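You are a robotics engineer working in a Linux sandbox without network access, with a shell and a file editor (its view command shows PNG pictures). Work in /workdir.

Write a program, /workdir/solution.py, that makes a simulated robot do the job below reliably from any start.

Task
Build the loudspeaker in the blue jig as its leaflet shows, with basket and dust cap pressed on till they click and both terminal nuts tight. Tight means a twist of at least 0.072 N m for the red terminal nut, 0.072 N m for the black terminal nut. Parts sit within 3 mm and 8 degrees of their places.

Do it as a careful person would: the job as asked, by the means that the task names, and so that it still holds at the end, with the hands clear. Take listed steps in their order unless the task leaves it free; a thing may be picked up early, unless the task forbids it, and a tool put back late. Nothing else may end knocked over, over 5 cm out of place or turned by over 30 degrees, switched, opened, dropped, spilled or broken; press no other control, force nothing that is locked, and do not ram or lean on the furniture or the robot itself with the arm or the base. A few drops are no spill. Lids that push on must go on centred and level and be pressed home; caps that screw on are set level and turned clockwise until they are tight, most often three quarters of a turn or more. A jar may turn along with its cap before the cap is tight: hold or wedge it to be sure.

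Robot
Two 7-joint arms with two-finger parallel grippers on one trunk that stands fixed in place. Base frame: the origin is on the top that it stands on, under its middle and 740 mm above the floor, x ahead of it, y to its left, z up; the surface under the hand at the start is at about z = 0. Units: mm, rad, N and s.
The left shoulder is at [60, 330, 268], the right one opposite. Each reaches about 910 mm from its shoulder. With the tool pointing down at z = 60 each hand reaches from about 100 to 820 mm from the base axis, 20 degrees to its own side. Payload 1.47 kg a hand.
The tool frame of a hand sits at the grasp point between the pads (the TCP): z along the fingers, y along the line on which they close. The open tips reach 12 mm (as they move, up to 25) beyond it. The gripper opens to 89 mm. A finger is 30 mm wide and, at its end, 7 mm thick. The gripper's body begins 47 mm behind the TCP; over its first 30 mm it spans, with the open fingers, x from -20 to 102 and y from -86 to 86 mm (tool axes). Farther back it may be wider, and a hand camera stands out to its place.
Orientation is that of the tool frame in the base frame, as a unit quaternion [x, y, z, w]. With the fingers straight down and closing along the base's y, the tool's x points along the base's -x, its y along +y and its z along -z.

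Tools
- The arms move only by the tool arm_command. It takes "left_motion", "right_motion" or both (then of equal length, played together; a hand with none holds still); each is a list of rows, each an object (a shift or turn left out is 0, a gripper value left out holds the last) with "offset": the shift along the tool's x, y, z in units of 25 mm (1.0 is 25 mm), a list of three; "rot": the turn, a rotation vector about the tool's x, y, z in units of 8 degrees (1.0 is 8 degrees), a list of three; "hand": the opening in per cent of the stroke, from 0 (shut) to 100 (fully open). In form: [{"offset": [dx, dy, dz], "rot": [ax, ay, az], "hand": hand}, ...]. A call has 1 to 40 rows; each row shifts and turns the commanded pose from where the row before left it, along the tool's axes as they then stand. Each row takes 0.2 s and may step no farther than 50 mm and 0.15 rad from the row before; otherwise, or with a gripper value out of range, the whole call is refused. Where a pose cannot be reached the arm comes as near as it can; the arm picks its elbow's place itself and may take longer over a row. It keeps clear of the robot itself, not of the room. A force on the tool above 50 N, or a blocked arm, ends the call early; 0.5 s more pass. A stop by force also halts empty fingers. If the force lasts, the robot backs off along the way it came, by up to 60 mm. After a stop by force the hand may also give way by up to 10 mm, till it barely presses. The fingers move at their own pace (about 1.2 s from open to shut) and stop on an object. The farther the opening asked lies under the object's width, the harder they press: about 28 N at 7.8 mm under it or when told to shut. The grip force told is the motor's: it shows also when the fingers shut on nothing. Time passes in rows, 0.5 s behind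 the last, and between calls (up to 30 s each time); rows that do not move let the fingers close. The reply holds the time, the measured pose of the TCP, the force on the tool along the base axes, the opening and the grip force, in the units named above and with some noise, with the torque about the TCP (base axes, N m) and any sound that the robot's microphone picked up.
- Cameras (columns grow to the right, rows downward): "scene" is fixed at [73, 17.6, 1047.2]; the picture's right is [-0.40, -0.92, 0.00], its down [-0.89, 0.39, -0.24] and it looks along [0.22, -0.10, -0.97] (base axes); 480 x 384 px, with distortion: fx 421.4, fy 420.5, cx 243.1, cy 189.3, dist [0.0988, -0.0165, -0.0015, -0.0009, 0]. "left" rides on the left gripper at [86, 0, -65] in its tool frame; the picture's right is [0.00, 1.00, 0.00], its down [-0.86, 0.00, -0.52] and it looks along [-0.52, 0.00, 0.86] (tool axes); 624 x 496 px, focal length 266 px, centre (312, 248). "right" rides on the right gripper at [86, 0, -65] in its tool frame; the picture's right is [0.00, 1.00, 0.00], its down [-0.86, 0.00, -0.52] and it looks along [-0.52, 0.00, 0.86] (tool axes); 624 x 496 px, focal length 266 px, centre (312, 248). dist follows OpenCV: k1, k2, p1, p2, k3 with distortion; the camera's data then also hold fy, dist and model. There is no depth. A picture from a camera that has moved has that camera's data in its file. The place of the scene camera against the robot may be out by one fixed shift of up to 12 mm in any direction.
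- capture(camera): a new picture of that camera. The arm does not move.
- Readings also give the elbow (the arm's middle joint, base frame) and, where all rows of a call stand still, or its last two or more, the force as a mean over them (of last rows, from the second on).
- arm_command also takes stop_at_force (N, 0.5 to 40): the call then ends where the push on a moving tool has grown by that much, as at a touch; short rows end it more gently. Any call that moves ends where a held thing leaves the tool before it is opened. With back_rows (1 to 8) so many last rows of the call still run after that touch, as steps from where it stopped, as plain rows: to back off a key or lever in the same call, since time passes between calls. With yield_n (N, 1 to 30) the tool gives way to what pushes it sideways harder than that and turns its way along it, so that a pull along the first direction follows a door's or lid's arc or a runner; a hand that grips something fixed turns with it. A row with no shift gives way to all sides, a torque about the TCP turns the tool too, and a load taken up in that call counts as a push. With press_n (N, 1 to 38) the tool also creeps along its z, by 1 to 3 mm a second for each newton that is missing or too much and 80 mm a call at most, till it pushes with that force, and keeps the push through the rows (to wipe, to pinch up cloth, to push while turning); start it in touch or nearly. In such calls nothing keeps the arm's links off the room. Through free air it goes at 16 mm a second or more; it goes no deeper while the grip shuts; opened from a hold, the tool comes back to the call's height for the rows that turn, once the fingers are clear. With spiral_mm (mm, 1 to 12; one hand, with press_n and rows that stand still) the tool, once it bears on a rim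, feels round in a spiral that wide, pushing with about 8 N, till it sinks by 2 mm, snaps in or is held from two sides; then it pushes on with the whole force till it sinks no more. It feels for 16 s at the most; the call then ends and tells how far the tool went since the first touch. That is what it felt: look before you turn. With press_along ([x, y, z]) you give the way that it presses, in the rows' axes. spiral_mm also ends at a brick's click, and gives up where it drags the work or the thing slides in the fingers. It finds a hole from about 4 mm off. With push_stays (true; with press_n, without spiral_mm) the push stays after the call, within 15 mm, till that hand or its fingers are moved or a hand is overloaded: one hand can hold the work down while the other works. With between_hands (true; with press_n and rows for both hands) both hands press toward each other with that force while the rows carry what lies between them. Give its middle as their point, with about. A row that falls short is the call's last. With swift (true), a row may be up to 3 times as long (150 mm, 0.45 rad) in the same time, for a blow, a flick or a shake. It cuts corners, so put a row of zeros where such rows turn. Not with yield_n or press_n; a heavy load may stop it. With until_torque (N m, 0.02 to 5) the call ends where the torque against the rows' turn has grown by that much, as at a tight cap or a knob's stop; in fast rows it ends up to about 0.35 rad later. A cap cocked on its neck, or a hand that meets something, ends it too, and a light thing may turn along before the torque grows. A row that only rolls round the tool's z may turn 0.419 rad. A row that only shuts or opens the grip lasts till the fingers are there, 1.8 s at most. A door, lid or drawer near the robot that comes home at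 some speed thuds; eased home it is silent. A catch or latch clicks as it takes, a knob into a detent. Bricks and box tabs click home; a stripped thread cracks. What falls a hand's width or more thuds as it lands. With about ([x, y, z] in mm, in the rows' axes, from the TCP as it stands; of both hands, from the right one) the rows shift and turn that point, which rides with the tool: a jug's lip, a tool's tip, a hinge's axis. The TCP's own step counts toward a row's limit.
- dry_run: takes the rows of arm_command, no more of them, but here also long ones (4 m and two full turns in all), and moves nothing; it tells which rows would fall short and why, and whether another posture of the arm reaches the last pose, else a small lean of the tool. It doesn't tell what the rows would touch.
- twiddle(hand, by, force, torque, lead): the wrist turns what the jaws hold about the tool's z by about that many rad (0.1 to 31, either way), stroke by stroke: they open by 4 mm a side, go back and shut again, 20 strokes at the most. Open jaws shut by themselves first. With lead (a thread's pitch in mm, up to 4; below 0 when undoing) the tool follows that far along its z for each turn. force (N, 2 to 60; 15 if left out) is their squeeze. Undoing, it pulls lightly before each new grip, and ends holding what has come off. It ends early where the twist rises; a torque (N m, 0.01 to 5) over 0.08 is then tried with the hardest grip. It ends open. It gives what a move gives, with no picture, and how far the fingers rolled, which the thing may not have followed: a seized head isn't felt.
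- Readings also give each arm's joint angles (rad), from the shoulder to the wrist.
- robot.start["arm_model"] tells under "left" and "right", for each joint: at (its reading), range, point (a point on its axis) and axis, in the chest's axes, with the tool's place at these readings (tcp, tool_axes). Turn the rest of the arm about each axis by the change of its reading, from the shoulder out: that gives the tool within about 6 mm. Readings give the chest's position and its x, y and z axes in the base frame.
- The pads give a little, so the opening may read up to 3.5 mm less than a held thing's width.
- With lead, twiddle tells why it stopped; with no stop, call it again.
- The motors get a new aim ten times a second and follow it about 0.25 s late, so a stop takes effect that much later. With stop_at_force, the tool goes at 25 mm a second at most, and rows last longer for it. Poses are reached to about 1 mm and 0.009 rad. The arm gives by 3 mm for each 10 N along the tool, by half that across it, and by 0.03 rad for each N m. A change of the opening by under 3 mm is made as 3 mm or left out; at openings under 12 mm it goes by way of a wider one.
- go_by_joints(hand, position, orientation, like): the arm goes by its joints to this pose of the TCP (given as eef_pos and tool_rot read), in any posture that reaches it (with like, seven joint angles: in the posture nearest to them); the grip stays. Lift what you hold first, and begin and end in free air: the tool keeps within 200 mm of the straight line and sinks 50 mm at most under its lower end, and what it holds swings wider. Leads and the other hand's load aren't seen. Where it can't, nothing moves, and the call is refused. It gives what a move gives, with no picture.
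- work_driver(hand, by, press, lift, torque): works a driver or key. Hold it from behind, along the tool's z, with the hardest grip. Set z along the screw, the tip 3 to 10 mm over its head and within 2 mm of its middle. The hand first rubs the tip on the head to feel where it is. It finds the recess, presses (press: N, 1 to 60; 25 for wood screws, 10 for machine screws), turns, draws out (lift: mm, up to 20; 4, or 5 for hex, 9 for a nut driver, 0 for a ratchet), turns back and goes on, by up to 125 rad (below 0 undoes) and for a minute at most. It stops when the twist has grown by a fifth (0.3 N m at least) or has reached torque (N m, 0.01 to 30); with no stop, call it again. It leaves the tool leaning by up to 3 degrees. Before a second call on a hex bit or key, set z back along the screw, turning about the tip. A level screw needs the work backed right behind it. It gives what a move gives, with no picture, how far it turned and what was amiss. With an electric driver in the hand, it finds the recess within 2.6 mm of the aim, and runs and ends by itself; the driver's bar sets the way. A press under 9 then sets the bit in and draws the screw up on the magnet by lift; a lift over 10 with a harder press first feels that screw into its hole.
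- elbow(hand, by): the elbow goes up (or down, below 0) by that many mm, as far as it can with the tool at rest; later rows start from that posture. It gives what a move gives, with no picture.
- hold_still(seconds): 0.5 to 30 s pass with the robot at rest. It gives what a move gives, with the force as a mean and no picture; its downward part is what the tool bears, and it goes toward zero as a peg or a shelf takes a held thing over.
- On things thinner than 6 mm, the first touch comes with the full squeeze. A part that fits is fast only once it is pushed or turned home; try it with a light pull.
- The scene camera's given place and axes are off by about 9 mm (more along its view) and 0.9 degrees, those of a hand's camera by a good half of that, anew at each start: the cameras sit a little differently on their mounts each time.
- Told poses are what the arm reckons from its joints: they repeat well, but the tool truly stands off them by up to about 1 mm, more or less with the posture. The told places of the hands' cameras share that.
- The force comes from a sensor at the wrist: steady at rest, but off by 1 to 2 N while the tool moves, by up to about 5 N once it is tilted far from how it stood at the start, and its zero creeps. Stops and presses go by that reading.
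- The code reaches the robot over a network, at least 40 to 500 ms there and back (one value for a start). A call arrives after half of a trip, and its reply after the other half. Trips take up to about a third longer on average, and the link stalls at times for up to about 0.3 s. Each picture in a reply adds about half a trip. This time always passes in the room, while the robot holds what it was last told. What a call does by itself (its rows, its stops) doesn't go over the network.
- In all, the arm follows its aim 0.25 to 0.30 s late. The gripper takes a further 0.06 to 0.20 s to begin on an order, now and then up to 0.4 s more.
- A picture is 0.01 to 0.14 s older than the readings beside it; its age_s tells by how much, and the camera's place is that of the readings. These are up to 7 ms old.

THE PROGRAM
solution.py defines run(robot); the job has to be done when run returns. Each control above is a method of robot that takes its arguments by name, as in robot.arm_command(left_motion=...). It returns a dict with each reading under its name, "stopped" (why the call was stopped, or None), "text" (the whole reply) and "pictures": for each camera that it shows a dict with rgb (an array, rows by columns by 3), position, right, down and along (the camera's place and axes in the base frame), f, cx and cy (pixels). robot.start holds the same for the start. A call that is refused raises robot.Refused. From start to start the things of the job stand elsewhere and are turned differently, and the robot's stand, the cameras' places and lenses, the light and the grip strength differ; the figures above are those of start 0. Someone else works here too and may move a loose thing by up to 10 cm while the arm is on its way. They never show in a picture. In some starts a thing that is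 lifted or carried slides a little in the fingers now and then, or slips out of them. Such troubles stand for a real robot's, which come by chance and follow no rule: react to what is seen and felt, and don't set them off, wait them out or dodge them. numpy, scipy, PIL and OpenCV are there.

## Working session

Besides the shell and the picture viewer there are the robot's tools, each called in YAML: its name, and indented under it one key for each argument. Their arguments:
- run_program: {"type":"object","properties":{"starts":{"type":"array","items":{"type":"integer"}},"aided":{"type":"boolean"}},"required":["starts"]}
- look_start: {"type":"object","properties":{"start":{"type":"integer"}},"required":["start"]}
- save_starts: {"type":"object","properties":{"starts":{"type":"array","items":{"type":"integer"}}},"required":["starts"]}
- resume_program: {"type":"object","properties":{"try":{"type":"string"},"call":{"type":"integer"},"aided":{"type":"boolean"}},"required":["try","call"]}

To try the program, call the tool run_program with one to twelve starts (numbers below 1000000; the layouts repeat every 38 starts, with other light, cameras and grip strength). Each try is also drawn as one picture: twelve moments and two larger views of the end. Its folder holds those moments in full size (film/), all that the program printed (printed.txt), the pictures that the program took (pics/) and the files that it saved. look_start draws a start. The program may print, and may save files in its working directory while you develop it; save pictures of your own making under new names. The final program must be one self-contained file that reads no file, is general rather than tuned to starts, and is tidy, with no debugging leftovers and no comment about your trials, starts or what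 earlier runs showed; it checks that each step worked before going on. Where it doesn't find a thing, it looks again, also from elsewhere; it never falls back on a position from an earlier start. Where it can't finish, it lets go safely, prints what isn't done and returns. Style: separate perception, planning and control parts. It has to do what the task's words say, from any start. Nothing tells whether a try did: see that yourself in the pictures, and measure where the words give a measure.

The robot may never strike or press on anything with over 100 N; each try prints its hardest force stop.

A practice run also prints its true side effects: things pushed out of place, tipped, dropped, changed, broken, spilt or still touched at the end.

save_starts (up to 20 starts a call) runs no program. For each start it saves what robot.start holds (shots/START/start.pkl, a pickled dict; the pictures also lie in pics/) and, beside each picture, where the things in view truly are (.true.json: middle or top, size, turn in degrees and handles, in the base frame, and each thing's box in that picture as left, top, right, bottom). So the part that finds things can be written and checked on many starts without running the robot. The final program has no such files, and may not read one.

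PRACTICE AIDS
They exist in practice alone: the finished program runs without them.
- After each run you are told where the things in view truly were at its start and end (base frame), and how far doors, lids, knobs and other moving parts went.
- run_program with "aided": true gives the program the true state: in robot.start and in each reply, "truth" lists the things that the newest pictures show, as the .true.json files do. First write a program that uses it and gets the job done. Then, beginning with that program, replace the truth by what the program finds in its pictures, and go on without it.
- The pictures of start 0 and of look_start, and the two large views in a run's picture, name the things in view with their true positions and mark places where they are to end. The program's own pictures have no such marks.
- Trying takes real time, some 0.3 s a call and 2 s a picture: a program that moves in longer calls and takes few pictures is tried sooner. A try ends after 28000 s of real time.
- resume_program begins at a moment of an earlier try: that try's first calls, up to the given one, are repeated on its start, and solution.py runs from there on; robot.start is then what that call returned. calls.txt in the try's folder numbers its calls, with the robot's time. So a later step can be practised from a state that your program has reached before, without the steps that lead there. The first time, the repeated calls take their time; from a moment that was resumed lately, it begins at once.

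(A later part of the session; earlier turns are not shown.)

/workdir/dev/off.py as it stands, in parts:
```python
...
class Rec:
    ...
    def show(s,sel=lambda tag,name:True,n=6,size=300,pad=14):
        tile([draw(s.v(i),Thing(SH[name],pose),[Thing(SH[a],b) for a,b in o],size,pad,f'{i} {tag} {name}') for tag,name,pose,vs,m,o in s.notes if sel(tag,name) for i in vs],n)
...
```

```bash
cd /workdir; ./pr 062_start211 150 | sed -n '1,84p'; ./pr 062_start211 150 | grep "built basket" | head -30; cat dev/off.py
```

```text
jig [0.45, np.float64(0.62), np.float64(0.29)]
found cone [395 -221 5.] 0 0.97
found basket [540 66 0.] 0 0.67
found red collar [368 -327 0] 0 0.99
found ring magnet [298 -21 0.] 0 0.98
found black collar [271 -122 0] 0 0.96
found copper ring [312 -321 0] 0 0.95
found dust cap [193 -504 0.] 0 0.95
found red nut [257 -307 0.] 0 0.94
found black nut [208 -311 0] 0 0.92
found spider [443 -392 -1.] 0 0.91
found cone stand [491 -478 1.] 0 0.88
found gasket segment [210 -401 0] 0 0.85
found top plate [373 77 0] 0 0.85
found pole plate [179 -191 0] 0 0.84
found gasket segment [500 -288 0.] 0 0.8
found gasket segment [343 -456 0] 0 0.78
found gasket segment [99 -429 -1.] 0 0.55
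prepared [] -0.1 [0.4 0.4 -0.3] [-0.8 1.4 -1.9 0.3 -0.5 -0.8]
--- pole plate 138.0 75
Moving the cone out of the way.
locate cone [0 0.2 0.6 0.1 0.2 0] [395.4 -220.7 5.6] 0.98
down cone lean 0 22 22.0 False [-0.3 -0.5 0 0.2 -0.1 0.1]
grip [0.2 0 0] 0.94
load 22.0 [0.1 0 0] 0.1
aside [174 -59 62.] 0 [0 0.6 -0.2 -0.1 0.2 -0.2]
locate pole plate [-0.1 0 0] [178.8 -190.5 -0.1] 1.0
down pole plate lean 8 18 18.3 False [-0.5 -0.4 0.4 -0.1 0.2 0.2]
grip [-0.4 0 0.1] 0.98
load 18.3 [-0.5 0 0.1] 0.3
aside [330 -107 37.] 0 [0.2 0.1 -0.1 -0.1 -0.1 -0.1]
either way [0 -0.05 0.96] [180 0.02 0.39]
locate pole plate [0.2 -0.1 -0.1] [330.2 -106.6 -0.1] 0.96
down pole plate lean 0 18 18.3 True [-0.4 -0.3 -0.1 0.1 -0.1 0.2]
grip [-0.6 0 0] 0.84
Trouble: stopped in row 5 (right hand): the held thing left the tool.
found pole plate [334 -104 0.] 0 0.95
--- pole plate 240.8 135
either way [0 0.09 0.97] [180 -0.17 0.4]
locate pole plate [-0.4 0 0.1] [333.5 -104.4 0.1] 0.97
down pole plate lean 0 18 18.3 True [-0.1 0.1 -0.1 -0.1 0 0.1]
grip [0.3 0 0] 0.88
load 18.3 [0.1 0 0] 0.1
seat [0.4 -0.2 0.5 0 -0.1 -0.1] [0.3 0.1 0.5] True
built pole plate [0.1 0.4 0 -0.7 -0.2 0] 0.96 True
--- copper ring 280.5 160
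locate copper ring [0 0.1 0.3] [311.1 -320.9 0.1] 1.0
down copper ring lean 0 26 25.6 True [-0.3 -0.2 0.2 0 0 -0.1]
grip [-0.5 0.1 0] 0.93
Trouble: stopped in row 6 (right hand): the held thing left the tool.
found copper ring [311 -321 0] 0 0.95
--- copper ring 314.9 181
locate copper ring [0.2 -0.3 -0.2] [310.9 -321.1 -0.2] 0.96
down copper ring lean 0 26 25.6 True [-0.7 0 0.2 0.2 0 0.2]
grip [-0.2 0 0] 0.96
load 25.6 [-0.3 0 0] 0.2
seat [0.4 0 -0.1 0 -0.2 0.2] [0.3 0.2 0.6] True
built copper ring [0.3 0.4 -0.4 0.4 1 0] 0.96 True
--- ring magnet 360.5 206
locate ring magnet [-0.2 -0.3 -0.1] [297.6 -20.8 0.2] 0.96
down ring magnet lean 0 58 57.5 True [-0.3 0 0.3 0.1 -0.1 0.1]
grip [0.3 0 0] 0.95
load 57.5 [0.3 0.1 0] 0.3
seat [0.3 0 0.3 0.1 -0.2 0.2] [0.4 0 0.4] True
built ring magnet [0.6 0.3 -0.1 -0.5 0.2 0] 0.92 True
--- top plate 403.5 231
locate top plate [-0.3 -0.2 0.1] [373 76.8 0.5] 0.95
down top plate lean 0 54 53.2 True [0.2 0.2 0.5 0 0 -0.1]
grip [0 0 0 0 0 0.] 0.76
Trouble: stopped in row 5 (right hand): the held thing left the tool.
found top plate [374 80 0.] 0 0.97
--- top plate 439.4 252
locate top plate [-0.1 0 0.1] [374.2 80.3 0.1] 0.97
down top plate lean 0 54 53.2 True [-0.4 -0.3 0 0.1 0.2 0.2]
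grip [-0.2 0 0] 0.88
Trouble: stopped (right hand): the held thing left the tool.
found top plate [443 -167 0.] 0 0.8
--- top plate 477.7 275
locate top plate [-0.2 -0.6 0.8] [442.6 -167.8 0.8] 0.8
down top plate lean 0 54 54.0 True [0.2 0.4 -0.3 0.1 0 0]
grip [1.1 -0.2 0] 0.61
load 54.0 [0.1 0 -0.8 -0.5 -5.5 0] 0.8
seat [0.2 -0.2 -0.2 -0.1 -0.2 0.1] [0.1 0 1.1] True
built top plate [0.7 0 0.1] 0.88 True
built basket [-0.6 0.3 -0.5 0 -2.2 0.5] 0.81 True
import glob,pickle,json,time,sys,os
exec(''.join(open(f).read() for f in sorted(glob.glob('/workdir/src/*.py'))))
np.set_printoptions(precision=2,suppress=True,linewidth=170)
def draw(view,thing,others=(),size=300,pad=10,label=''):
    o=Outline.of(thing,view,others);uv=view.project(carry(thing.pose,o.points));al=view.project(thing.skin())
    lo=np.clip(al.min(0)-pad,0,[600,470]).astype(int);hi=np.clip(al.max(0)+pad,lo+16,[624,496]).astype(int)
    z=min(size/(hi-lo));im=cv2.resize(view.rgb[lo[1]:hi[1],lo[0]:hi[0],::-1],None,fx=z,fy=z,interpolation=cv2.INTER_CUBIC)
    im=(255*(im/255.)**.75).astype(np.uint8)
    for q,w in zip(uv,o.weights): cv2.circle(im,tuple(((q-lo+.5)*z).astype(int)),1 if w==1 and size>250 else 0,(0,255,0) if w==1 else (255,0,255),-1)
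    im=im[::-1,::-1].copy();cv2.putText(im,label,(2,12),0,.42,(0,255,255),1);return im
def tile(ims,n,name='/workdir/v/a.jpg'):
    h=max(i.shape[0] for i in ims);w=max(i.shape[1] for i in ims)
    o=np.zeros((h*((len(ims)+n-1)//n),w*n,3),np.uint8)
    for k,i in enumerate(ims): o[k//n*h:k//n*h+i.shape[0],k%n*w:k%n*w+i.shape[1]]=i
    cv2.imwrite(name,o,[1,90])
NAMES={'pole plate':POLE_PLATE,'copper ring':COPPER_RING,'ring magnet':MAGNET,'top plate':TOP_PLATE,'speaker basket':BASKET,'red terminal collar':COLLARS['red'],'black terminal collar':COLLARS['black'],'red terminal nut':NUTS['red'],'black terminal nut':NUTS['black'],'yellow spider':SPIDER,'speaker cone':CONE,'dust cap':DUST_CAP,'gasket segment':GASKET,'cone stand':CONE_STAND,'loudspeaker leaflet':LEAFLET}
def true_thing(t):
    sh=NAMES.get(t['name'])
    if sh is None: return None
    x,y,z=t['centre'];P=flat(x,y,t['foot_top_z'][0] if not t['tilt'] else 0,t['yaw']+90)
    P=P@shift({BASKET:13,GASKET:6,LEAFLET:-96.5}.get(sh,0));th=Thing(sh,P);th.tilt=t['tilt'];return th
def truth_of(k):
    T={}
    for c in ('scene','right','left'):
        for t in json.load(open(f'/workdir/shots/{k%38}/pics/000_{c}.true.json'))['things']: T[(t['name'],tuple(t['centre']))]=t
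    return list(T.values())
def load(d):
    S=pickle.load(open(d+'/shots.pkl','rb'));cam=Camera(S[0]);V=[View(s,cam,s['w'],None) for s in S];T={}
    for s,v in zip(S,V):
        v.tag=s['tag']
        for t in s.get('truth') or []: T[(t['name'],tuple(t['centre']))]=t
    for t in truth_of(int(d.split('start')[-1])): T[(t['name'],tuple(t['centre']))]=t
    return V,cam,list(T.values())
DS=sorted(glob.glob('/workdir/runs/011_*'))+['/workdir/runs/010_start3','/workdir/runs/010_start25']
def loadc(d):
    V,cam,T=load(d);sc=Scene();cam.mount,jp=pickle.load(open('/workdir/dev/cal.pkl','rb'))[d];sc.jig=Thing(JIG,jp);sc.wall=jp[1,3]-360
    th=[x for x in map(true_thing,T) if x];return V,cam,th,sc
SH={s.name:s for s in STOCK+[JIG,LEAFLET]}
class Rec:
    def __init__(s,d):
        s.d=d=sorted(glob.glob(f'/workdir/runs/{d}'))[-1];s.__dict__.update(pickle.load(open(d+'/rec.pkl','rb')));s.last=s.states[max(s.states)]
        s.cam=Camera(s.shots[0]);s.cam.mount=s.last['mount'];s.cam.table_hue=s.last['hue'];s.c={};s.k=int(d.split('start')[-1].split('_')[0])
    def v(s,i):
        if i not in s.c: p=s.shots[i];s.c[i]=View(dict(p,rgb=cv2.imdecode(p['rgb'],1)),s.cam,p['w'],None);s.c[i].index=i
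        return s.c[i]
    def V(s,r): return [s.v(i) for i in r]
    def scene(s,n=None):
        st=s.states[n] if n is not None else s.last;T=lambda t:t and Thing(SH[t[0]],t[1]);c=Scene()
        c.wall,c.jig,c.leaflet,c.loose,c.built=st['wall'],T(st['jig']),T(st['leaflet']),[T(t) for t in st['loose']],{k:T(t) for k,t in zip(STEPS,st['built']) if t};return c
    def planner(s,n=None): return Planner(Chain(pickle.load(open(f'/workdir/shots/{s.k%38}/start.pkl','rb')),'right'),s.scene(n))
    def show(s,sel=lambda tag,name:True,n=6,size=300,pad=14):
        tile([draw(s.v(i),Thing(SH[name],pose),[Thing(SH[a],b) for a,b in o],size,pad,f'{i} {tag} {name}') for tag,name,pose,vs,m,o in s.notes if sel(tag,name) for i in vs],n)
    def pics(s,r,n=4,f=.6):
        ims=[cv2.resize(s.v(i).rgb[::-1,::-1,::-1],None,fx=f,fy=f,interpolation=cv2.INTER_AREA) for i in r]
        for i,im in zip(r,ims): cv2.putText(im,str(i),(2,14),0,.5,(0,255,255),1)
        tile(ims,n)
def layout(k):
    T=truth_of(k);th=[x for x in map(true_thing,T) if x];sc=Scene()
    L=[t for t in T if t['name']=='loudspeaker leaflet']
    if not L: return None,None
    x,y,_=L[0]['centre'];sc.jig=Thing(JIG,flat(x-254,y));sc.wall=y-360
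    sc.leaflet=[t for t in th if t.shape is LEAFLET][0];sc.loose=[t for t in th if t.shape is not LEAFLET]
    return sc,Planner(Chain(pickle.load(open(f'/workdir/shots/{k%38}/start.pkl','rb')),'right'),sc)
def NOTE(*a): pass
JIGS=pickle.load(open('/workdir/dev/jigs.pkl','rb'))
def layout(k):
    T=truth_of(k);th=[x for x in map(true_thing,T) if x];sc=Scene();x,y=np.ravel(JIGS[k])[:2]
    sc.jig=Thing(JIG,flat(x,y));sc.wall=y-360
    L=[t for t in th if t.shape is LEAFLET];sc.leaflet=L[0] if L else Thing(LEAFLET,shift(x+157,y));sc.loose=[t for t in th if t.shape is not LEAFLET]
    return sc,Planner(Chain(pickle.load(open(f'/workdir/shots/{k%38}/start.pkl','rb')),'right'),sc)
```

```bash
cd /workdir; grep -n "PRESS_SPOTS" -B3 -A6 src/g_grasps.py | head -60; grep -n "^STEPS" -B22 -A36 src/g_grasps.py; for r in runs/06[12]_* runs/049_*; do echo $r $(./pr $(basename $r) | sed -n '/--- basket/,/--- black/p' | grep -e "^built" | head -1) $(./pr $(basename $r) | sed -n '/--- basket/,/--- black/p' | grep -e snap | head -1); done
```

```text
64-}
65-
66-# For the parts that click: the opening at which the fingertips bear on them, and the height at which they do.
67:PRESS_SPOTS = {BASKET: (33.0, 12.0), DUST_CAP: (0.0, 14.0)}
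68-
69-
70-@dataclass(eq=False)
71-class Step:
72-    """A part goes to a seat in the frame of its base.
73-
70-@dataclass(eq=False)
71-class Step:
72-    """A part goes to a seat in the frame of its base.
73-
74-    Above the seat by `mouth`, it meets what guides it; above it by `proud`, it is let go or has to be driven home.
75-    """
76-    shape: Shape
77-    base: Shape
78-    seat: np.ndarray
79-    mouth: float
80-    proud: float = 0.0
81-
82-    @property
83-    def rest(self):
84-        """How far above its seat the part stays when it is let go."""
85-        return 0.0 if self.shape in COLLARS.values() else self.proud
86-
87-    @property
88-    def central(self):
89-        return not self.seat[:2, 3].any()
90-
91-
92:STEPS = [
93-    Step(POLE_PLATE, JIG, shift(z=6), 3),
94-    Step(COPPER_RING, POLE_PLATE, shift(z=8), 14),
95-    Step(MAGNET, POLE_PLATE, shift(z=5), 9),
96-    Step(TOP_PLATE, MAGNET, shift(z=10), 3),
97-    Step(BASKET, TOP_PLATE, shift(z=7.2), 13, 1.4),
98-    *(Step(COLLARS[paint], BASKET, shift(*STUDS[paint], 38.7), 19, 9) for paint in ('black', 'red')),
99-    *(Step(NUTS[paint], BASKET, shift(*STUDS[paint], 46.7), 11, 4.4) for paint in ('red', 'black')),
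100-    Step(SPIDER, BASKET, shift(z=12.2), 3),
101-    Step(CONE, BASKET, shift(z=-5), 24),
102-    Step(DUST_CAP, CONE, shift(z=37.3), 6, 1.0),
103-    *(Step(GASKET, BASKET, turn(z=side) @ shift(GASKET_RADIUS, 0, 40.2), 5) for side in (180, 90, 0, 270)),
104-]
105-BASKET_STEP = next(step for step in STEPS if step.shape is BASKET)
106-
107-
108-def seat_of(scene, step):
109-    base = next(thing for thing in scene.things() if thing.shape is step.base)
110-    yaw = heading(base.place - carry(scene.jig.pose, (-77, 0, 0))) if base.shape.round else yaw_of(base.pose)
111-    if step.shape is GASKET:
112-        yaw += wrap(yaw_of(scene.jig.pose) - yaw) / 2
113-    return flat(*base.place, yaw) @ step.seat
114-
115-
116-def open_seats(scene, shape):
117-    """The poses in which a part would rest if it fell into its place now. A gasket segment may also lie askew there."""
118-    steps = itertools.takewhile(lambda step: step.shape is shape, [step for step in STEPS if step not in scene.built])
119-    seats = [shift(z=step.rest) @ seat_of(scene, step) for step in steps]
120-    askew = grid((0, 8, 16, 25), range(-36, 37, 12)) if shape is GASKET and seats else []
121-    return seats + [seats[0] @ flat(-inward, 0, 3, twist) for inward, twist in askew]
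122-
123-
124-def sits(thing, seat):
125-    """Whether a thing is on a seat. The basket may take the parts under it along, as far as their play allows."""
126-    play = 3.8 if thing.shape is BASKET else 2.3
127-    twist = 0 if thing.shape.round else abs(wrap(yaw_of(thing.pose) - yaw_of(seat)))
128-    return (apart(shift(*thing.middle), seat) < play and twist < 4 and tilt_of(thing.pose) < 7
runs/061_start137 built basket [0.4 0 0 -0.4 -0.3 -0.1] 0.79 True press [0 0.1 -6.5] [-5.3 -1.3 27.2] 35.2 snap
runs/061_start141 built basket [0.7 -0.2 -0.1 -0.1 0 0.5] 0.78 True press [0.1 0 -6.7] [-3.4 -1.7 21.3] 33.6 snap
runs/062_start205 built basket [0.5 0.2 -0.1 0 -0.1 0.2] 0.8 True press [0.1 -0.2 -7.1] [-2.4 0.4 25.6] 38.4 snap
runs/062_start210 built basket [0.1 -0.1 0 0 0 -0.1] 0.79 True press [-0.1 -0.2 -6.3] [-4.8 -2.2 24.8] 34.9 snap
runs/062_start211 built basket [-0.6 0.3 -0.5 0 -2.2 0.5] 0.81 True
runs/062_start212 built basket [-0.9 -0.6 0.3 0 -0.1 0.2] 0.75 True press [0.7 0.1 -6.6] [-1.3 -1.1 24.6] 33.9 snap
runs/062_start214 built basket [0.7 -0.1 -0.3 0 0.1 -0.7] 0.75 True press [-0.1 0.2 -6.3] [-2.3 -1.9 20.3] 34.5 snap
runs/062_start215 built basket [-0.1 0.9 -0.4 -0.2 0 1.3] 0.81 True press [0.2 -0.1 -5.3] [-3.3 1 20.8] 34.4 snap
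runs/062_start216 built basket [0.2 -0.5 0 -0.1 -0.3 0.1] 0.76 True press [-0.1 0 -6.3] [-2.6 -0.1 25.1] 34.8 snap
runs/062_start218 built basket [0.2 -0.6 0.2 0.1 -0.1 -1.1] 0.72 True press [-0.2 0.2 -6.4] [-4.7 -2.5 28.5] 35.2 snap
runs/062_start219 built basket [0.3 -0.1 0 -0.1 -0.2 0.3] 0.81 True press [0 0.2 -6.3] [-2.7 -0.2 22.4] 34.8 snap
runs/062_start220 built basket [0.4 0.3 -0.1 -0.2 -0.1 0.1] 0.79 True press [-0.6 0.8 -6.8] [-5.8 -0.3 27.8] 33.4 snap
runs/062_start221 built basket [0.1 0.1 0.1 -0.2 0.1 0.5] 0.77 True press [0.4 0.1 -6] [-3.7 -2.9 21.9] 34.5 snap
runs/049_start126 built basket [0.1 0.5 0.1 0 -0.1 0.2] 0.81 True press [0.2 0.3 -6.2] [-1.8 -0.5 19.3] 34.4 snap
runs/049_start127 built basket [0.4 -0.4 -0.1 0 -0.3 -0.5] 0.78 True press [-0.1 -0.1 -6.2] [-3.7 -2.4 24] 34.9 snap
runs/049_start128 built basket [-0.7 0.6 0.2 -0.4 0 0.6] 0.77 True press [0.1 0.6 -6] [-1.8 0.5 24.6] 34.0 snap
runs/049_start129 built basket [-0.4 0 0.3 0 -0.3 -0.1] 0.8 True press [-0.1 -0.3 -6.7] [-4.3 2.3 31.2] 35.6 snap
runs/049_start130 built basket [0.6 -0.6 0.4 -0.3 -0.5 0] 0.73 True press [0.5 0 -6.4] [-2.9 -1.4 27.7] 32.0 snap
runs/049_start131 built basket [0.3 -0.1 -0.1 0.1 0.1 0.5] 0.81 True press [-0.1 -0.1 -6.3] [-3.6 -1.6 29.2] 35.1 snap
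runs/049_start132 built basket [0.1 0 -0.2 -0.2 0.1 0.1] 0.81 True press [0.1 0.2 -5.9] [-1.4 -0.9 22.5] 34.7 snap
runs/049_start133 built basket [0.4 -0.3 -0.3 0.1 0 0.2] 0.8 True press [0.3 0.1 -6.5] [-3.5 1.2 20.2] 34.3 snap
runs/049_start134 built basket [0.2 -0.3 -0.5 -0.2 0 -0.2] 0.78 True press [0.2 0.5 -6.8] [-2.9 -1 26.6] 35.1 snap
runs/049_start135
runs/049_start162 built basket [0.5 0 -0.3] 0.77 True press [0 -0.1 -6.3] [-3.7 2 20.3] 34.3 snap
```

```bash
cd /workdir; cat src/b_models.py | sed -n 1,215p
```

```text
# ======================================================================================
# Models of the things
# ======================================================================================


def line_edge(start, end, spacing):
    """Points along a straight edge, each with the edge's direction, as rows of six."""
    points = spaced(start, end, spacing)
    return np.c_[points, np.tile(unit(np.subtract(end, start)), (len(points), 1))]


class Lathe:
    """A solid of revolution about an upright axis. Its profile of (r, z) runs anticlockwise."""

    CELL = 0.1

    def __init__(self, paint, profile, at=(0.0, 0.0), arc=180.0):
        self.paint, self.arc, self.at = paint, arc, np.array([*at, 0.0])
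        self.profile = np.array(profile, float)
        self.sides = list(zip(self.profile, np.roll(self.profile, -1, 0)))
        cells = np.round(self.profile / self.CELL).astype(np.int32) + [0, 1]
        section = np.zeros(cells.max(0)[::-1] + 2, np.uint8)
        self.section = cv2.erode(cv2.fillPoly(section, [cells], 1), None).astype(bool)

    def contains(self, points):
        x, y, z = np.moveaxis(points - self.at, -1, 0)
        rows = np.clip(z / self.CELL + 1.5, 0, self.section.shape[0] - 1).astype(int)
        columns = np.minimum(np.sqrt(x * x + y * y) / self.CELL + 0.5, self.section.shape[1] - 1)
        inside = self.section[rows, columns.astype(int)]
        return inside if self.arc >= 180 else inside & (np.abs(y) < x * np.tan(np.radians(self.arc)))

    def point(self, corner, angle):
        return self.at + corner[0] * toward(angle) + corner[1] * UP

    def circle(self, corner, spacing):
        angles = spaced(-self.arc, self.arc, np.degrees(spacing / corner[0]))
        return np.c_[self.point(corner, angles), toward(angles + 90)]

    def edges(self, eye, spacing):
        """Its creases, and the lines where its curved sides turn away from the eye."""
        found = [self.circle(corner, spacing) for corner in self.profile if corner[0] > 0]
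        eye = eye - self.at
        for start, end in self.sides:
            out, up = end - start
            angles = [-self.arc, self.arc] if self.arc < 180 else []
            if abs(up) > 1 and start[0] + end[0] > 0:
                cosine = (start[0] + (eye[2] - start[1]) * out / up) / max(length(eye[:2]), 1e-6)
                if abs(cosine) < 1:
                    angles += [wrap(heading(eye) + side * np.degrees(np.arccos(cosine))) for side in (1, -1)]
            found += [line_edge(self.point(start, angle), self.point(end, angle), spacing)
                      for angle in angles if abs(angle) <= self.arc]
        return np.vstack(found)

    def skin(self, spacing):
        return np.vstack([self.circle(corner, spacing)[:, :3] for start, end in self.sides
                          for corner in [start, *spaced(start, end, spacing)] if corner[0] > 0])


class Box:
    """A cuboid between two corners, which are given in the frame of a pose."""

    def __init__(self, paint, low, high, pose=np.eye(4)):
        self.paint = paint
        self.half = np.abs(np.subtract(high, low)) / 2
        self.pose = pose @ shift(*np.add(low, high) / 2)

    def contains(self, points):
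        return (np.abs(carry(inverse(self.pose), points)) < self.half - 0.05).all(-1)

    def distance(self, points):
        beyond = np.abs(carry(inverse(self.pose), points)) - self.half
        return length(np.maximum(beyond, 0)) + np.minimum(beyond.max(-1), 0)

    def hides(self, eye, points, margin):
        eye, points = carry(inverse(self.pose), eye), carry(inverse(self.pose), points)
        faces = np.array([-self.half - margin, self.half + margin])[:, None]
        crossings = (faces - eye) / (points - eye + 1e-9)
        enters, leaves = crossings.min(0).max(-1), crossings.max(0).min(-1)
        return np.maximum(enters, 0) < np.minimum(leaves, 1)

    def edges(self, eye, spacing):
        corners = [np.array(signs) for signs in itertools.product((-1, 1), repeat=3)]
        return np.vstack([line_edge(*carry(self.pose, [a * self.half, b * self.half]), spacing)
                          for a, b in itertools.combinations(corners, 2) if (a != b).sum() == 1])

    def skin(self, spacing):
        axes = [np.linspace(-1, 1, int(2 * half / spacing) + 2) for half in self.half]
        grid = np.stack(np.meshgrid(*axes), -1).reshape(-1, 3)
        return carry(self.pose, grid[np.abs(grid).max(1) == 1] * self.half)


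class Post:
    """An upright cylinder that stands on the table."""

    def __init__(self, at, radius, height):
        self.at, self.radius, self.height = np.array(at, float), radius, height

    def distance(self, points):
        return np.maximum(length(points[..., :2] - self.at) - self.radius, points[..., 2] - self.height)

    def hides(self, eye, points, margin):
        rays = points - eye
        nearest = rays[:, :2] @ (self.at - eye[:2]) / (length(rays[:, :2]) ** 2 + 1e-9)
        under_top = (self.height - eye[2]) / np.minimum(rays[:, 2], -1e-9)
        return self.distance(eye + rays * np.clip(np.maximum(nearest, under_top), 0, 1)[:, None]) < margin


class Shape:
    """The union of some solids. It stands on z = 0."""

    def __init__(self, name, solids, round_=True):
        self.name, self.solids, self.round = name, solids, round_
        rough = np.vstack([solid.skin(8.0) for solid in solids])
        self.radius, self.height = length(rough[:, :2]).max(), rough[:, 2].max()
        self.spacing = max(0.8, self.radius / 22)
        skins = [solid.skin(1.5 * self.spacing) for solid in solids]
        self.skin = np.vstack(skins)
        self.skin_paints = np.repeat([solid.paint for solid in solids], [len(skin) for skin in skins])
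        self.bounds = np.array([self.skin.min(0) - 0.5, self.skin.max(0) + 0.5])

    def __repr__(self):
        return self.name

    def trace(self, eye, points):
        """For rays from the eye through the points: the paint first met ('' for none), and how far off."""
        rays = unit(points - eye)
        crossings = (self.bounds[:, None] - eye) / (rays + 1e-9)
        enters, leaves = crossings.min(0).max(-1), crossings.max(0).min(-1)
        depths = np.linspace(enters, leaves, int(np.clip((leaves - enters).max() / 0.4, 8, 110)), axis=1)
        samples = eye + rays[:, None] * depths[..., None]
        paints, nearest = np.full(len(points), '', self.skin_paints.dtype), np.full(len(points), np.inf)
        for solid in self.solids:
            depth = np.where(solid.contains(samples), depths, np.inf).min(1)
            paints[depth < nearest] = solid.paint
            nearest = np.minimum(nearest, depth)
        return paints, nearest

    def visible_edges(self, eye):
        """Edge points that the eye sees, their directions, and whether the paint changes across them."""
        edges = np.vstack([solid.edges(eye, self.spacing) for solid in self.solids])
        points, along = edges[:, :3], edges[:, 3:]
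        across = 0.45 * unit(np.cross(along, points - eye))
        (left, left_depth), (right, right_depth) = (self.trace(eye, points + side * across) for side in (1, -1))
        depth = length(points - eye)
        seen = (np.maximum(left_depth, right_depth) > depth - 0.6) & (np.minimum(left_depth, right_depth) > depth - 6)
        return points[seen], along[seen], (left != right)[seen]


def tube(paint, inner, outer, bottom, top, **where):
    return Lathe(paint, [(inner, bottom), (outer, bottom), (outer, top), (inner, top)], **where)


def pin(radius, bottom, top, point, at):
    """A steel pin with a pointed end."""
    profile = [(0, bottom), (radius, bottom), (radius, top - point), (1.5, top), (0, top)]
    return Lathe('steel', profile, at)


def collar(paint):
    return Shape(f'{paint} collar', [tube(paint, 3.0, 7.5, 0, 8)])


def nut(paint):
    profile = [(2.5, 0), (6.1, 0), (6.1, 2), (10.15, 2), (10.15, 12), (2.5, 12)]
    return Shape(f'{paint} nut', [Lathe(paint, profile)])


STUDS = {'red': (-78.0, 18.0), 'black': (-78.0, -18.0)}
GASKET_RADIUS = 55.9

POLE_PLATE = Shape('pole plate', [Lathe('steel', [
    (0, 0), (28, 0), (28, 5), (15.5, 5), (15.5, 6.7), (14.3, 8), (9, 8), (9, 21), (8, 22), (0, 22)])])
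COPPER_RING = Shape('copper ring', [Lathe('copper', [
    (10.3, 0), (13, 0), (13, 5.7), (10.3, 5.7), (9.6, 5), (9.6, 0.7)])])
MAGNET = Shape('ring magnet', [tube('black', 16.1, 28.9, 0, 12)])
TOP_PLATE = Shape('top plate', [Lathe('brass', [
    (11.8, 0), (15, 0), (15, 2), (27, 2), (27, 7), (14.4, 7), (14.4, 11), (12.4, 11), (11.8, 10.4)])])
BASKET = Shape('basket', [
    Lathe('steel', [(15, 0), (32.5, 0), (32.5, 14), (31, 14), (29.6, 12.8), (29.6, 12), (23.3, 12), (23.3, 3),
                    (15, 3)]),
    Lathe('steel', [(48, 36), (64, 36), (64, 43), (62, 43), (61, 42), (61, 40.5), (56.5, 40.5), (56.5, 39),
                    (48.5, 39)]),
    *(Box('steel', (0, -7, -1), (31, 7, 1), turn(z=yaw) @ shift(31.5, 0, 11) @ turn(y=-53))
      for yaw in range(45, 360, 90)),
    Box('wood', (-90, -29.5, 35.5), (-62, 29.5, 38.7)),
    *(pin(2.4, 38.7, 57.3, 1.5, at) for at in STUDS.values())], round_=False)
COLLARS = {paint: collar(paint) for paint in STUDS}
NUTS = {paint: nut(paint) for paint in STUDS}
SPIDER = Shape('spider', [Lathe('amber', [(11.5, 0), (28.8, 0), (28.8, 1.6), (14, 2), (14, 7.8), (11.5, 7.8)])])
CONE = Shape('cone', [
    Lathe('black', [(10.4, 24.5), (44, 44), (56, 44), (56, 45.3), (50.5, 45.3), (48.5, 48), (45.5, 48),
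                    (43, 45.3), (10.4, 26.5)]),
    tube('copper', 9.8, 11, 0, 42.5)])
DUST_CAP = Shape('dust cap', [Lathe('black', [
    (0, 0), (14.9, 0), (14.9, 6), (12.6, 9.6), (9, 12.2), (4.6, 13.6), (0, 14)])])
GASKET = Shape('gasket segment', [tube('grey', 51.3, 60.5, 0, 9, at=(-GASKET_RADIUS, 0), arc=40)], round_=False)
JIG = Shape('jig', [
    Box('blue', (-93.4, -51.4, 0), (45.7, 51.4, 6)), tube('blue', 29.3, 33.7, 6, 9),
    *(pin(4.5, 6, 76, 5, (-77, side * 35.3)) for side in (1, -1))], round_=False)
JIG_REVERSED = flat(-48, 0, 0, 180)
CONE_STAND = Shape('cone stand', [Box('wood', (-35, -35, 0), (35, 35, 8)), tube('wood', 0, 8.5, 8, 24)], round_=False)
LEAFLET = Shape('leaflet', [Box('paper', (0, -210, -2), (326, 210, 0), shift(z=1.5) @ turn(y=-54))], round_=False)


@dataclass(eq=False)
class Thing:
    shape: Shape
    pose: np.ndarray

    @property
    def place(self):
        return self.pose[:3, 3]

    @property
    def middle(self):
```

```bash
cd /workdir; cat src/e_scene.py; python - <<'E'
exec(open('dev/off.py').read())
r=Rec('062_start211')
r.show(lambda t,n:n=='top plate',n=6,size=260)
E
```

```text
STOCK = [POLE_PLATE, COPPER_RING, MAGNET, TOP_PLATE, BASKET, *COLLARS.values(), *NUTS.values(), SPIDER, CONE,
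         DUST_CAP, *[GASKET] * 4, CONE_STAND]
TALL = (CONE, BASKET, JIG)


class Scene:
    """What is known of the room and of the things in it: those that lie loose, are built in (by step) or are held."""

    TABLE_BACK, KIT_WIDTH = -50.0, 800.0

    def __init__(self):
        self.wall, self.jig, self.leaflet = -1100.0, None, None
        self.loose, self.built, self.load = [], {}, None
        self.disturbed = set()

    @property
    def front(self):
        """The x of the wall ahead, which the leaflet stands against."""
        return self.leaflet.place[0] + 205 if self.leaflet else 630.0

    def area(self, middle=None, reach=0.0):
        """Two corners of the table that the kit lies on, or of the part of it round a place."""
        corners = np.array([[self.TABLE_BACK, self.wall], [self.front, self.wall + self.KIT_WIDTH]])
        if middle is None:
            return corners
        return np.clip([middle[:2] - reach, middle[:2] + reach], corners[0], corners[1] + [0, 100])

    def furniture(self, wary=True):
        """What the arm must keep off. Until the leaflet is found, being wary adds all places where it might stand."""
        blocks = [Box('wall', (-1000, -2000, -100), (2000, self.wall, 2000)),
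                  Box('wall', (self.front, -2000, -100), (2000, 2000, 2000)), *LEFT_ARM_PARKED, *MAST]
        if self.leaflet:
            pose, half = self.leaflet.pose, 211
        elif wary:
            pose, half = shift(self.jig.place[0] + 130 if self.jig else 400), 1500
        else:
            return blocks
        return [*blocks, Box('paper', (-1, -half, -200), (328, half, 2), pose @ turn(y=-54))]

    def in_sight(self, sight, points):
        """Whether neither the fingers, nor the room, nor the robot's base hide some points."""
        seen = sight.shows(points, 2)
        for block in self.furniture(wary=False) + [RIGHT_COLUMN, RIGHT_FOOT]:
            seen[seen] = ~block.hides(sight.eye, points[seen], 0)
        return seen

    def things(self):
        return [thing for thing in [self.jig, *self.parts()] if thing]

    def parts(self):
        return [*self.built.values(), *self.loose]

    def around(self, thing):
        """The other things that may hide some of a thing."""
        return [other for other in self.things() if other is not thing
                and apart(other.pose, thing.pose) < other.shape.radius + thing.shape.radius + 2 * other.shape.height]

    def overhanging(self, thing, floor):
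        """The loose things that reach over a thing, above some height."""
        plan = cKDTree(thing.skin()[:, :2])
        return [other for other in self.loose if other is not thing and other.shape is not CONE_STAND
                and (plan.query(other.skin()[other.skin()[:, 2] > floor, :2])[0] < 4).any()]

    def missing(self):
        return list(Counter(STOCK) - Counter(thing.shape for thing in [*self.parts(), self.load] if thing))

    def forget_moved(self, views, kept=None):
        """Forgets the loose things that some new views no longer show in their places, and gives them."""
        moved = []
        for thing in [thing for thing in self.loose if thing is not kept]:
            others = self.around(thing)
            near = [view for view in best_views(thing, views, self, others, 2) if length(view.eye - thing.middle) < 360]
            if near and paint_match(thing, near, others) < 0.5 and examine(thing, near, self, others)[1] < 0.3:
                print('  forget', thing.shape, thing.place.round())  # DEV
                NOTE('forget', thing, near, others)  # DEV
                self.loose.remove(thing)
                moved.append(thing)
        return moved

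    def discover(self, views, area):
        """Looks in some views for the things that are missing; first for those that may hide others."""
        for tall in (True, False):
            shapes = [shape for shape in self.missing() if (shape in TALL) == tall]
            if not shapes:
                continue
            chart = Chart(views, self, *area, [thing for thing in self.things() if thing.shape in (CONE, BASKET)])
            matches = []
            for shape in shapes:
                count = 3 + 2 * STOCK.count(shape)
                for thing in cone_candidates(chart, self) if shape is CONE else chart.candidates(shape, count):
                    hiders = [other for other in self.around(thing) if other.shape in TALL]
                    matches.append(examine(thing, views, self, hiders, 4, *leeway(thing)))
            self.admit(matches)

    def discover_stray(self, shape, views, area, guesses=()):
        """Looks in some views for a part that has fallen: at some likely poses, and then anywhere in an area."""
        for candidates in ([Thing(shape, pose) for pose in guesses], stray_candidates(shape, views, self, area)):
            if shape in self.missing():
                self.admit([examine(thing, views, self, self.around(thing), 3, 3, 12) for thing in candidates])

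    def measure(self, thing, views):
        """Fits a loose thing to some close views. One that may have fallen is tried in each way that it could rest."""
        def fits_of(guesses):
            return [examine(guess, views, self, self.around(thing), 4, *leeway(guess)) for guess in guesses]

        fits, disturbed = fits_of(resting_poses(thing)), thing.shape in self.disturbed
        if disturbed and thing.shape not in (*REVERSIBLE, *TALL):
            fits += fits_of(guess.turned_over() for guess in resting_poses(thing))
        if disturbed and thing.shape in WHEELS and thing.lowest < 5 and best_of(fits)[1] < 0.8:
            fits += fits_of(thing.on_rim(side) for side in range(0, 360, 24))
        if len(fits) > 1: print('  either way', *[np.round([tilt_of(t.pose), t.lowest, m], 2) for t, m in fits])  # DEV
        return max(fits, key=lambda fit: plausibility(*fit, views, self.around(thing)))

    def has_room_for(self, thing):
        blocks = [*self.furniture(wary=False), RIGHT_FOOT, RIGHT_COLUMN]
        return (all((block.distance(thing.skin()) < -3).mean() < 0.15 for block in blocks)
                and thing.lowest > -9 and not any(map(thing.overlaps, self.parts())))

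    def admit(self, matches):
        """Takes in the missing things that match the pictures best."""
        for thing, match in sorted(matches, key=lambda pair: -pair[1]):
            if match > GOOD_MATCH and thing.shape in self.missing() and self.has_room_for(thing):
                self.loose.append(simplest(thing))
                print('  found', thing.shape, thing.place.round(), round(tilt_of(thing.pose)), round(match, 2))  # DEV


def simplest(thing):
    """The same thing: top up if its faces are alike, with its y level if it is round, and flat if it nearly is."""
    if thing.shape in REVERSIBLE and thing.pose[2, 2] < 0:
        thing = thing.turned_over()
    thing = Thing(thing.shape, thing.pose @ turn(z=thing.shape.round * heading(thing.pose[2])))
    level = Thing(thing.shape, flat(*thing.middle[:2], 0, 0 if thing.shape.round else yaw_of(thing.pose)))
    if thing.shape is CONE or length(thing.pose[2, :2]) > 0.14 or thing.highest > thing.shape.height + 2.5:
        return thing
    return level if thing.pose[2, 2] > 0 else level.turned_over()


def levelled(thing, height):
    """The pose of a nearly upright thing, if it is known to stand level at some height."""
    return flat(*thing.middle[:2], height, yaw_of(thing.pose))


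def leeway(thing):
    """By how much the height and the tilt of a loose thing may differ from what is expected."""
    lies_flat = thing.shape is not CONE and length(thing.pose[2, :2]) < 1e-3 and thing.lowest < 3
    return (0.5, 0.0) if lies_flat else (4.0, 6.0)
```

View /workdir/v/a.jpg

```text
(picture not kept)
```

```bash
cd /workdir; grep -n "REVERSIBLE\|WHEELS" src/*.py; sed -n 215,300p src/b_models.py; sed -n 1,66p src/g_grasps.py
```

```text
src/b_models.py:257:REVERSIBLE = (COPPER_RING, MAGNET, TOP_PLATE, GASKET, *COLLARS.values())
src/b_models.py:258:WHEELS = (COPPER_RING, MAGNET, *COLLARS.values(), *NUTS.values())
src/d_finding.py:187:    rolled = thing.shape in WHEELS and abs(thing.pose[2, 2]) < 0.87 and thing.lowest < 5
src/e_scene.py:107:        if disturbed and thing.shape not in (*REVERSIBLE, *TALL):
src/e_scene.py:109:        if disturbed and thing.shape in WHEELS and thing.lowest < 5 and best_of(fits)[1] < 0.8:
src/e_scene.py:129:    if thing.shape in REVERSIBLE and thing.pose[2, 2] < 0:
src/j_handling.py:175:        if thing.shape in REVERSIBLE and abs(pitch_for(scene.load.pose) - np.mean(PITCHES)) > 90:
    def middle(self):
        return carry(self.pose, UP * self.shape.height / 2)

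    @property
    def lowest(self):
        return self.skin()[:, 2].min()

    @property
    def highest(self):
        return self.skin()[:, 2].max()

    def skin(self):
        return carry(self.pose, self.shape.skin)

    def contains(self, points):
        points = carry(inverse(self.pose), points)
        return np.any([solid.contains(points) for solid in self.shape.solids], 0)

    def may_meet(self, eye, rays):
        return length(np.cross(rays, self.middle - eye)) < np.hypot(self.shape.radius, self.shape.height / 2)

    def overlaps(self, other):
        """Whether it takes up the same room as another thing, and does not just rest on it."""
        raised = Thing(self.shape, shift(z=1.5) @ self.pose)
        near = apart(self.pose, other.pose) < self.shape.radius + other.shape.radius
        return near and max(raised.contains(other.skin()).mean(), other.contains(raised.skin()).mean()) > 0.12

    def turned_over(self):
        return Thing(self.shape, self.pose @ shift(z=self.shape.height) @ turn(x=180))

    def on_rim(self, side):
        """A round thing, stood on the table like a wheel, with its top to some side."""
        hub = flat(*self.middle[:2], self.shape.radius, side) @ turn(y=90)
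        return Thing(self.shape, hub @ shift(z=-self.shape.height / 2))


@dataclass(eq=False)
class Load(Thing):
    """A thing in the hand, with its pose in the tool frame and its width between the fingers."""
    width: float


REVERSIBLE = (COPPER_RING, MAGNET, TOP_PLATE, GASKET, *COLLARS.values())
WHEELS = (COPPER_RING, MAGNET, *COLLARS.values(), *NUTS.values())
RIGHT_FOOT, RIGHT_COLUMN = Post((60, -330), 64, 14), Post((60, -330), 49, 320)
LEFT_ARM_PARKED = [Post((60, 330), 80, 600), Box('white', (25, 185, 200), (145, 330, 470)),
                   Box('white', (-60, 230, 470), (520, 560, 750)), Box('white', (370, 380, 380), (600, 600, 750))]
MAST = [Post((0, 0), 50, 50), Post((0, 0), 40, 95), Box('black', (-90, -28, 90), (85, 28, 130)),
        Box('black', (-32, -22, 0), (22, 22, 900), shift(-24, 0, 117) @ turn(y=-7))]
FULL_OPENING = 88.9
CAMERA_MOUNT = shift(86, 0, -65) @ turn(y=-31.15) @ turn(z=90)


def along_arc(degrees):
    """The pose that slides a gasket segment along itself."""
    return shift(-GASKET_RADIUS) @ turn(z=degrees) @ shift(GASKET_RADIUS)


def tool_pose(place, yaw, pitch=0.0):
    """Fingers down, with the camera on the side that the yaw points to. Pitch lowers that side."""
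    return shift(*place) @ turn(z=yaw) @ turn(y=pitch) @ turn(x=180)


def tip_reach(opening):
    """How far the fingertips stand beyond the TCP. They swing on links of 55 mm."""
    return np.sqrt(55.0 ** 2 - (opening / 2 - 9) ** 2) - 29.9


def finger_boxes(opening):
    """Pad, rib, pivot and knuckle of each finger, in the tool frame."""
    tips = [turn(z=side) @ shift(0, opening / 2, tip_reach(opening)) for side in (0, 180)]
    corners = [((-15.5, 0, -38), (15.5, 7, 0)), ((-10, 7, -38), (10, 13, -6)),
               ((-14, 0, -55), (14, 24, -35)), ((-9, 10, -85), (9, 55 - opening / 7, -50))]
    return [Box('black', low, high, tip) for low, high in corners for tip in tips]


# The gripper's body and the camera, in the tool frame.
HAND_BODY = [Box('white', (-34, -54, -150), (34, 54, -47)), Box('black', (-58, -18, -125), (-30, 18, -80)),
             Box('black', (-14, -14, -30), (14, 14, 0), CAMERA_MOUNT)]


# ======================================================================================
# Planning: the steps of the leaflet, grasps and places
# ======================================================================================

ALL_ROUND = [turn(z=yaw) for yaw in range(0, 360, 15)]
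EITHER_WAY = [turn(z=90), turn(z=-90)]
PITCHES = (-62, 42)
ROOM_MARGIN, TIGHT_MARGIN = 4.0, -0.5


@dataclass
class Grip:
    """How a part is held: across its width, along the y of one of some spots.

    The fingertips stand at a height on it; if they have to, as high as `highest` or as low as `lowest`.
    A makeshift grip only serves to get the part out of a tight place.
    """
    width: float
    height: float
    highest: float
    lowest: float = 1.0
    spots: list = field(default_factory=lambda: ALL_ROUND)
    offset: float = 0.0
    makeshift: bool = False

    def holds(self, thing, lean, offsets):
        """Yields tool poses that lean against a thing's faces, and how far within the pads' edges it then lies."""
        ground = thing.lowest + 1
        for spot in self.spots:
            quarter = min((0, 90, 180, -90), key=lambda pitch: (thing.pose @ spot @ tool_pose(UP, 0, pitch))[2, 2])
            quarter = quarter if tilt_of(thing.pose @ spot) > 55 else 0
            level = min(self.highest, thing.shape.height / 2) if quarter else self.highest
            for pitch, offset in itertools.product({lean, -lean}, offsets):
                pad = spot @ tool_pose(level * UP, 0, quarter + pitch) @ shift(offset if pitch < 0 else -offset)
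                corners = carry(pad, grid((-15, 15), (-self.width / 2 - 10, self.width / 2 + 10), [0]))
                down = -(thing.pose @ pad)[2, 2]
                depths = [(carry(thing.pose, corners)[:, 2].min() - ground) / max(down, 0.1), 7]
                if not quarter:
                    depths.append((corners[:, 2].min() - (self.lowest if lean else self.height)) / -pad[2, 2])
                if min(depths) > -0.01 and down > 0.5:
                    yield thing.pose @ pad @ shift(z=min(depths) - tip_reach(self.width)), min(*depths, 15 - abs(offset))


GASKET_ENDS = [along_arc(32 * side) @ shift(-0.2, 8.2 * side) for side in (1, -1)]
GASKET_SPOTS = [spot @ way for spot in (shift(-1.1), *GASKET_ENDS) for way in EITHER_WAY]
GASKET_SHOULDERS = [along_arc(27.7 * side) @ shift(-0.65, 3 * side) @ way for side in (1, -1) for way in EITHER_WAY]
GASKET_SPANS = [shift(-9.5), flat(-9.5, 0, 0, 180)]
COIL_SPOTS = [spot @ shift(z=24) @ turn(x=180) for spot in ALL_ROUND]
RIM_SPOTS = [turn(z=side) @ shift(54.8) @ way for side in (90, -90, 0) for way in EITHER_WAY]

GRIPS = {
    POLE_PLATE: [Grip(18, 10, 16, 9.5)],
    COPPER_RING: [Grip(26, 1, 3.4)],
    MAGNET: [Grip(58, 2.5, 8.5)],
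    TOP_PLATE: [Grip(54, 2.8, 4.6)],
    BASKET: [Grip(18.5, 30, 35, 30, RIM_SPOTS)],
    **{shape: [Grip(15, 1.5, 5.7, offset=5)] for shape in COLLARS.values()},
    **{shape: [Grip(20.5, 6.5, 9.4)] for shape in NUTS.values()},
    SPIDER: [Grip(28, 3, 5.5, 3)],
    CONE: [Grip(22, 37, 40, 36), Grip(22, 12, 16, 3, COIL_SPOTS, makeshift=True)],
    DUST_CAP: [Grip(30, 2, 4)],
    GASKET: [Grip(10.5, 3.7, 6.4, spots=GASKET_SPOTS), Grip(10.5, 3.7, 6.4, spots=GASKET_SHOULDERS),
             Grip(77.8, 2, 6.4, spots=GASKET_SPANS, makeshift=True)],
}

# For the parts that click: the opening at which the fingertips bear on them, and the height at which they do.
```

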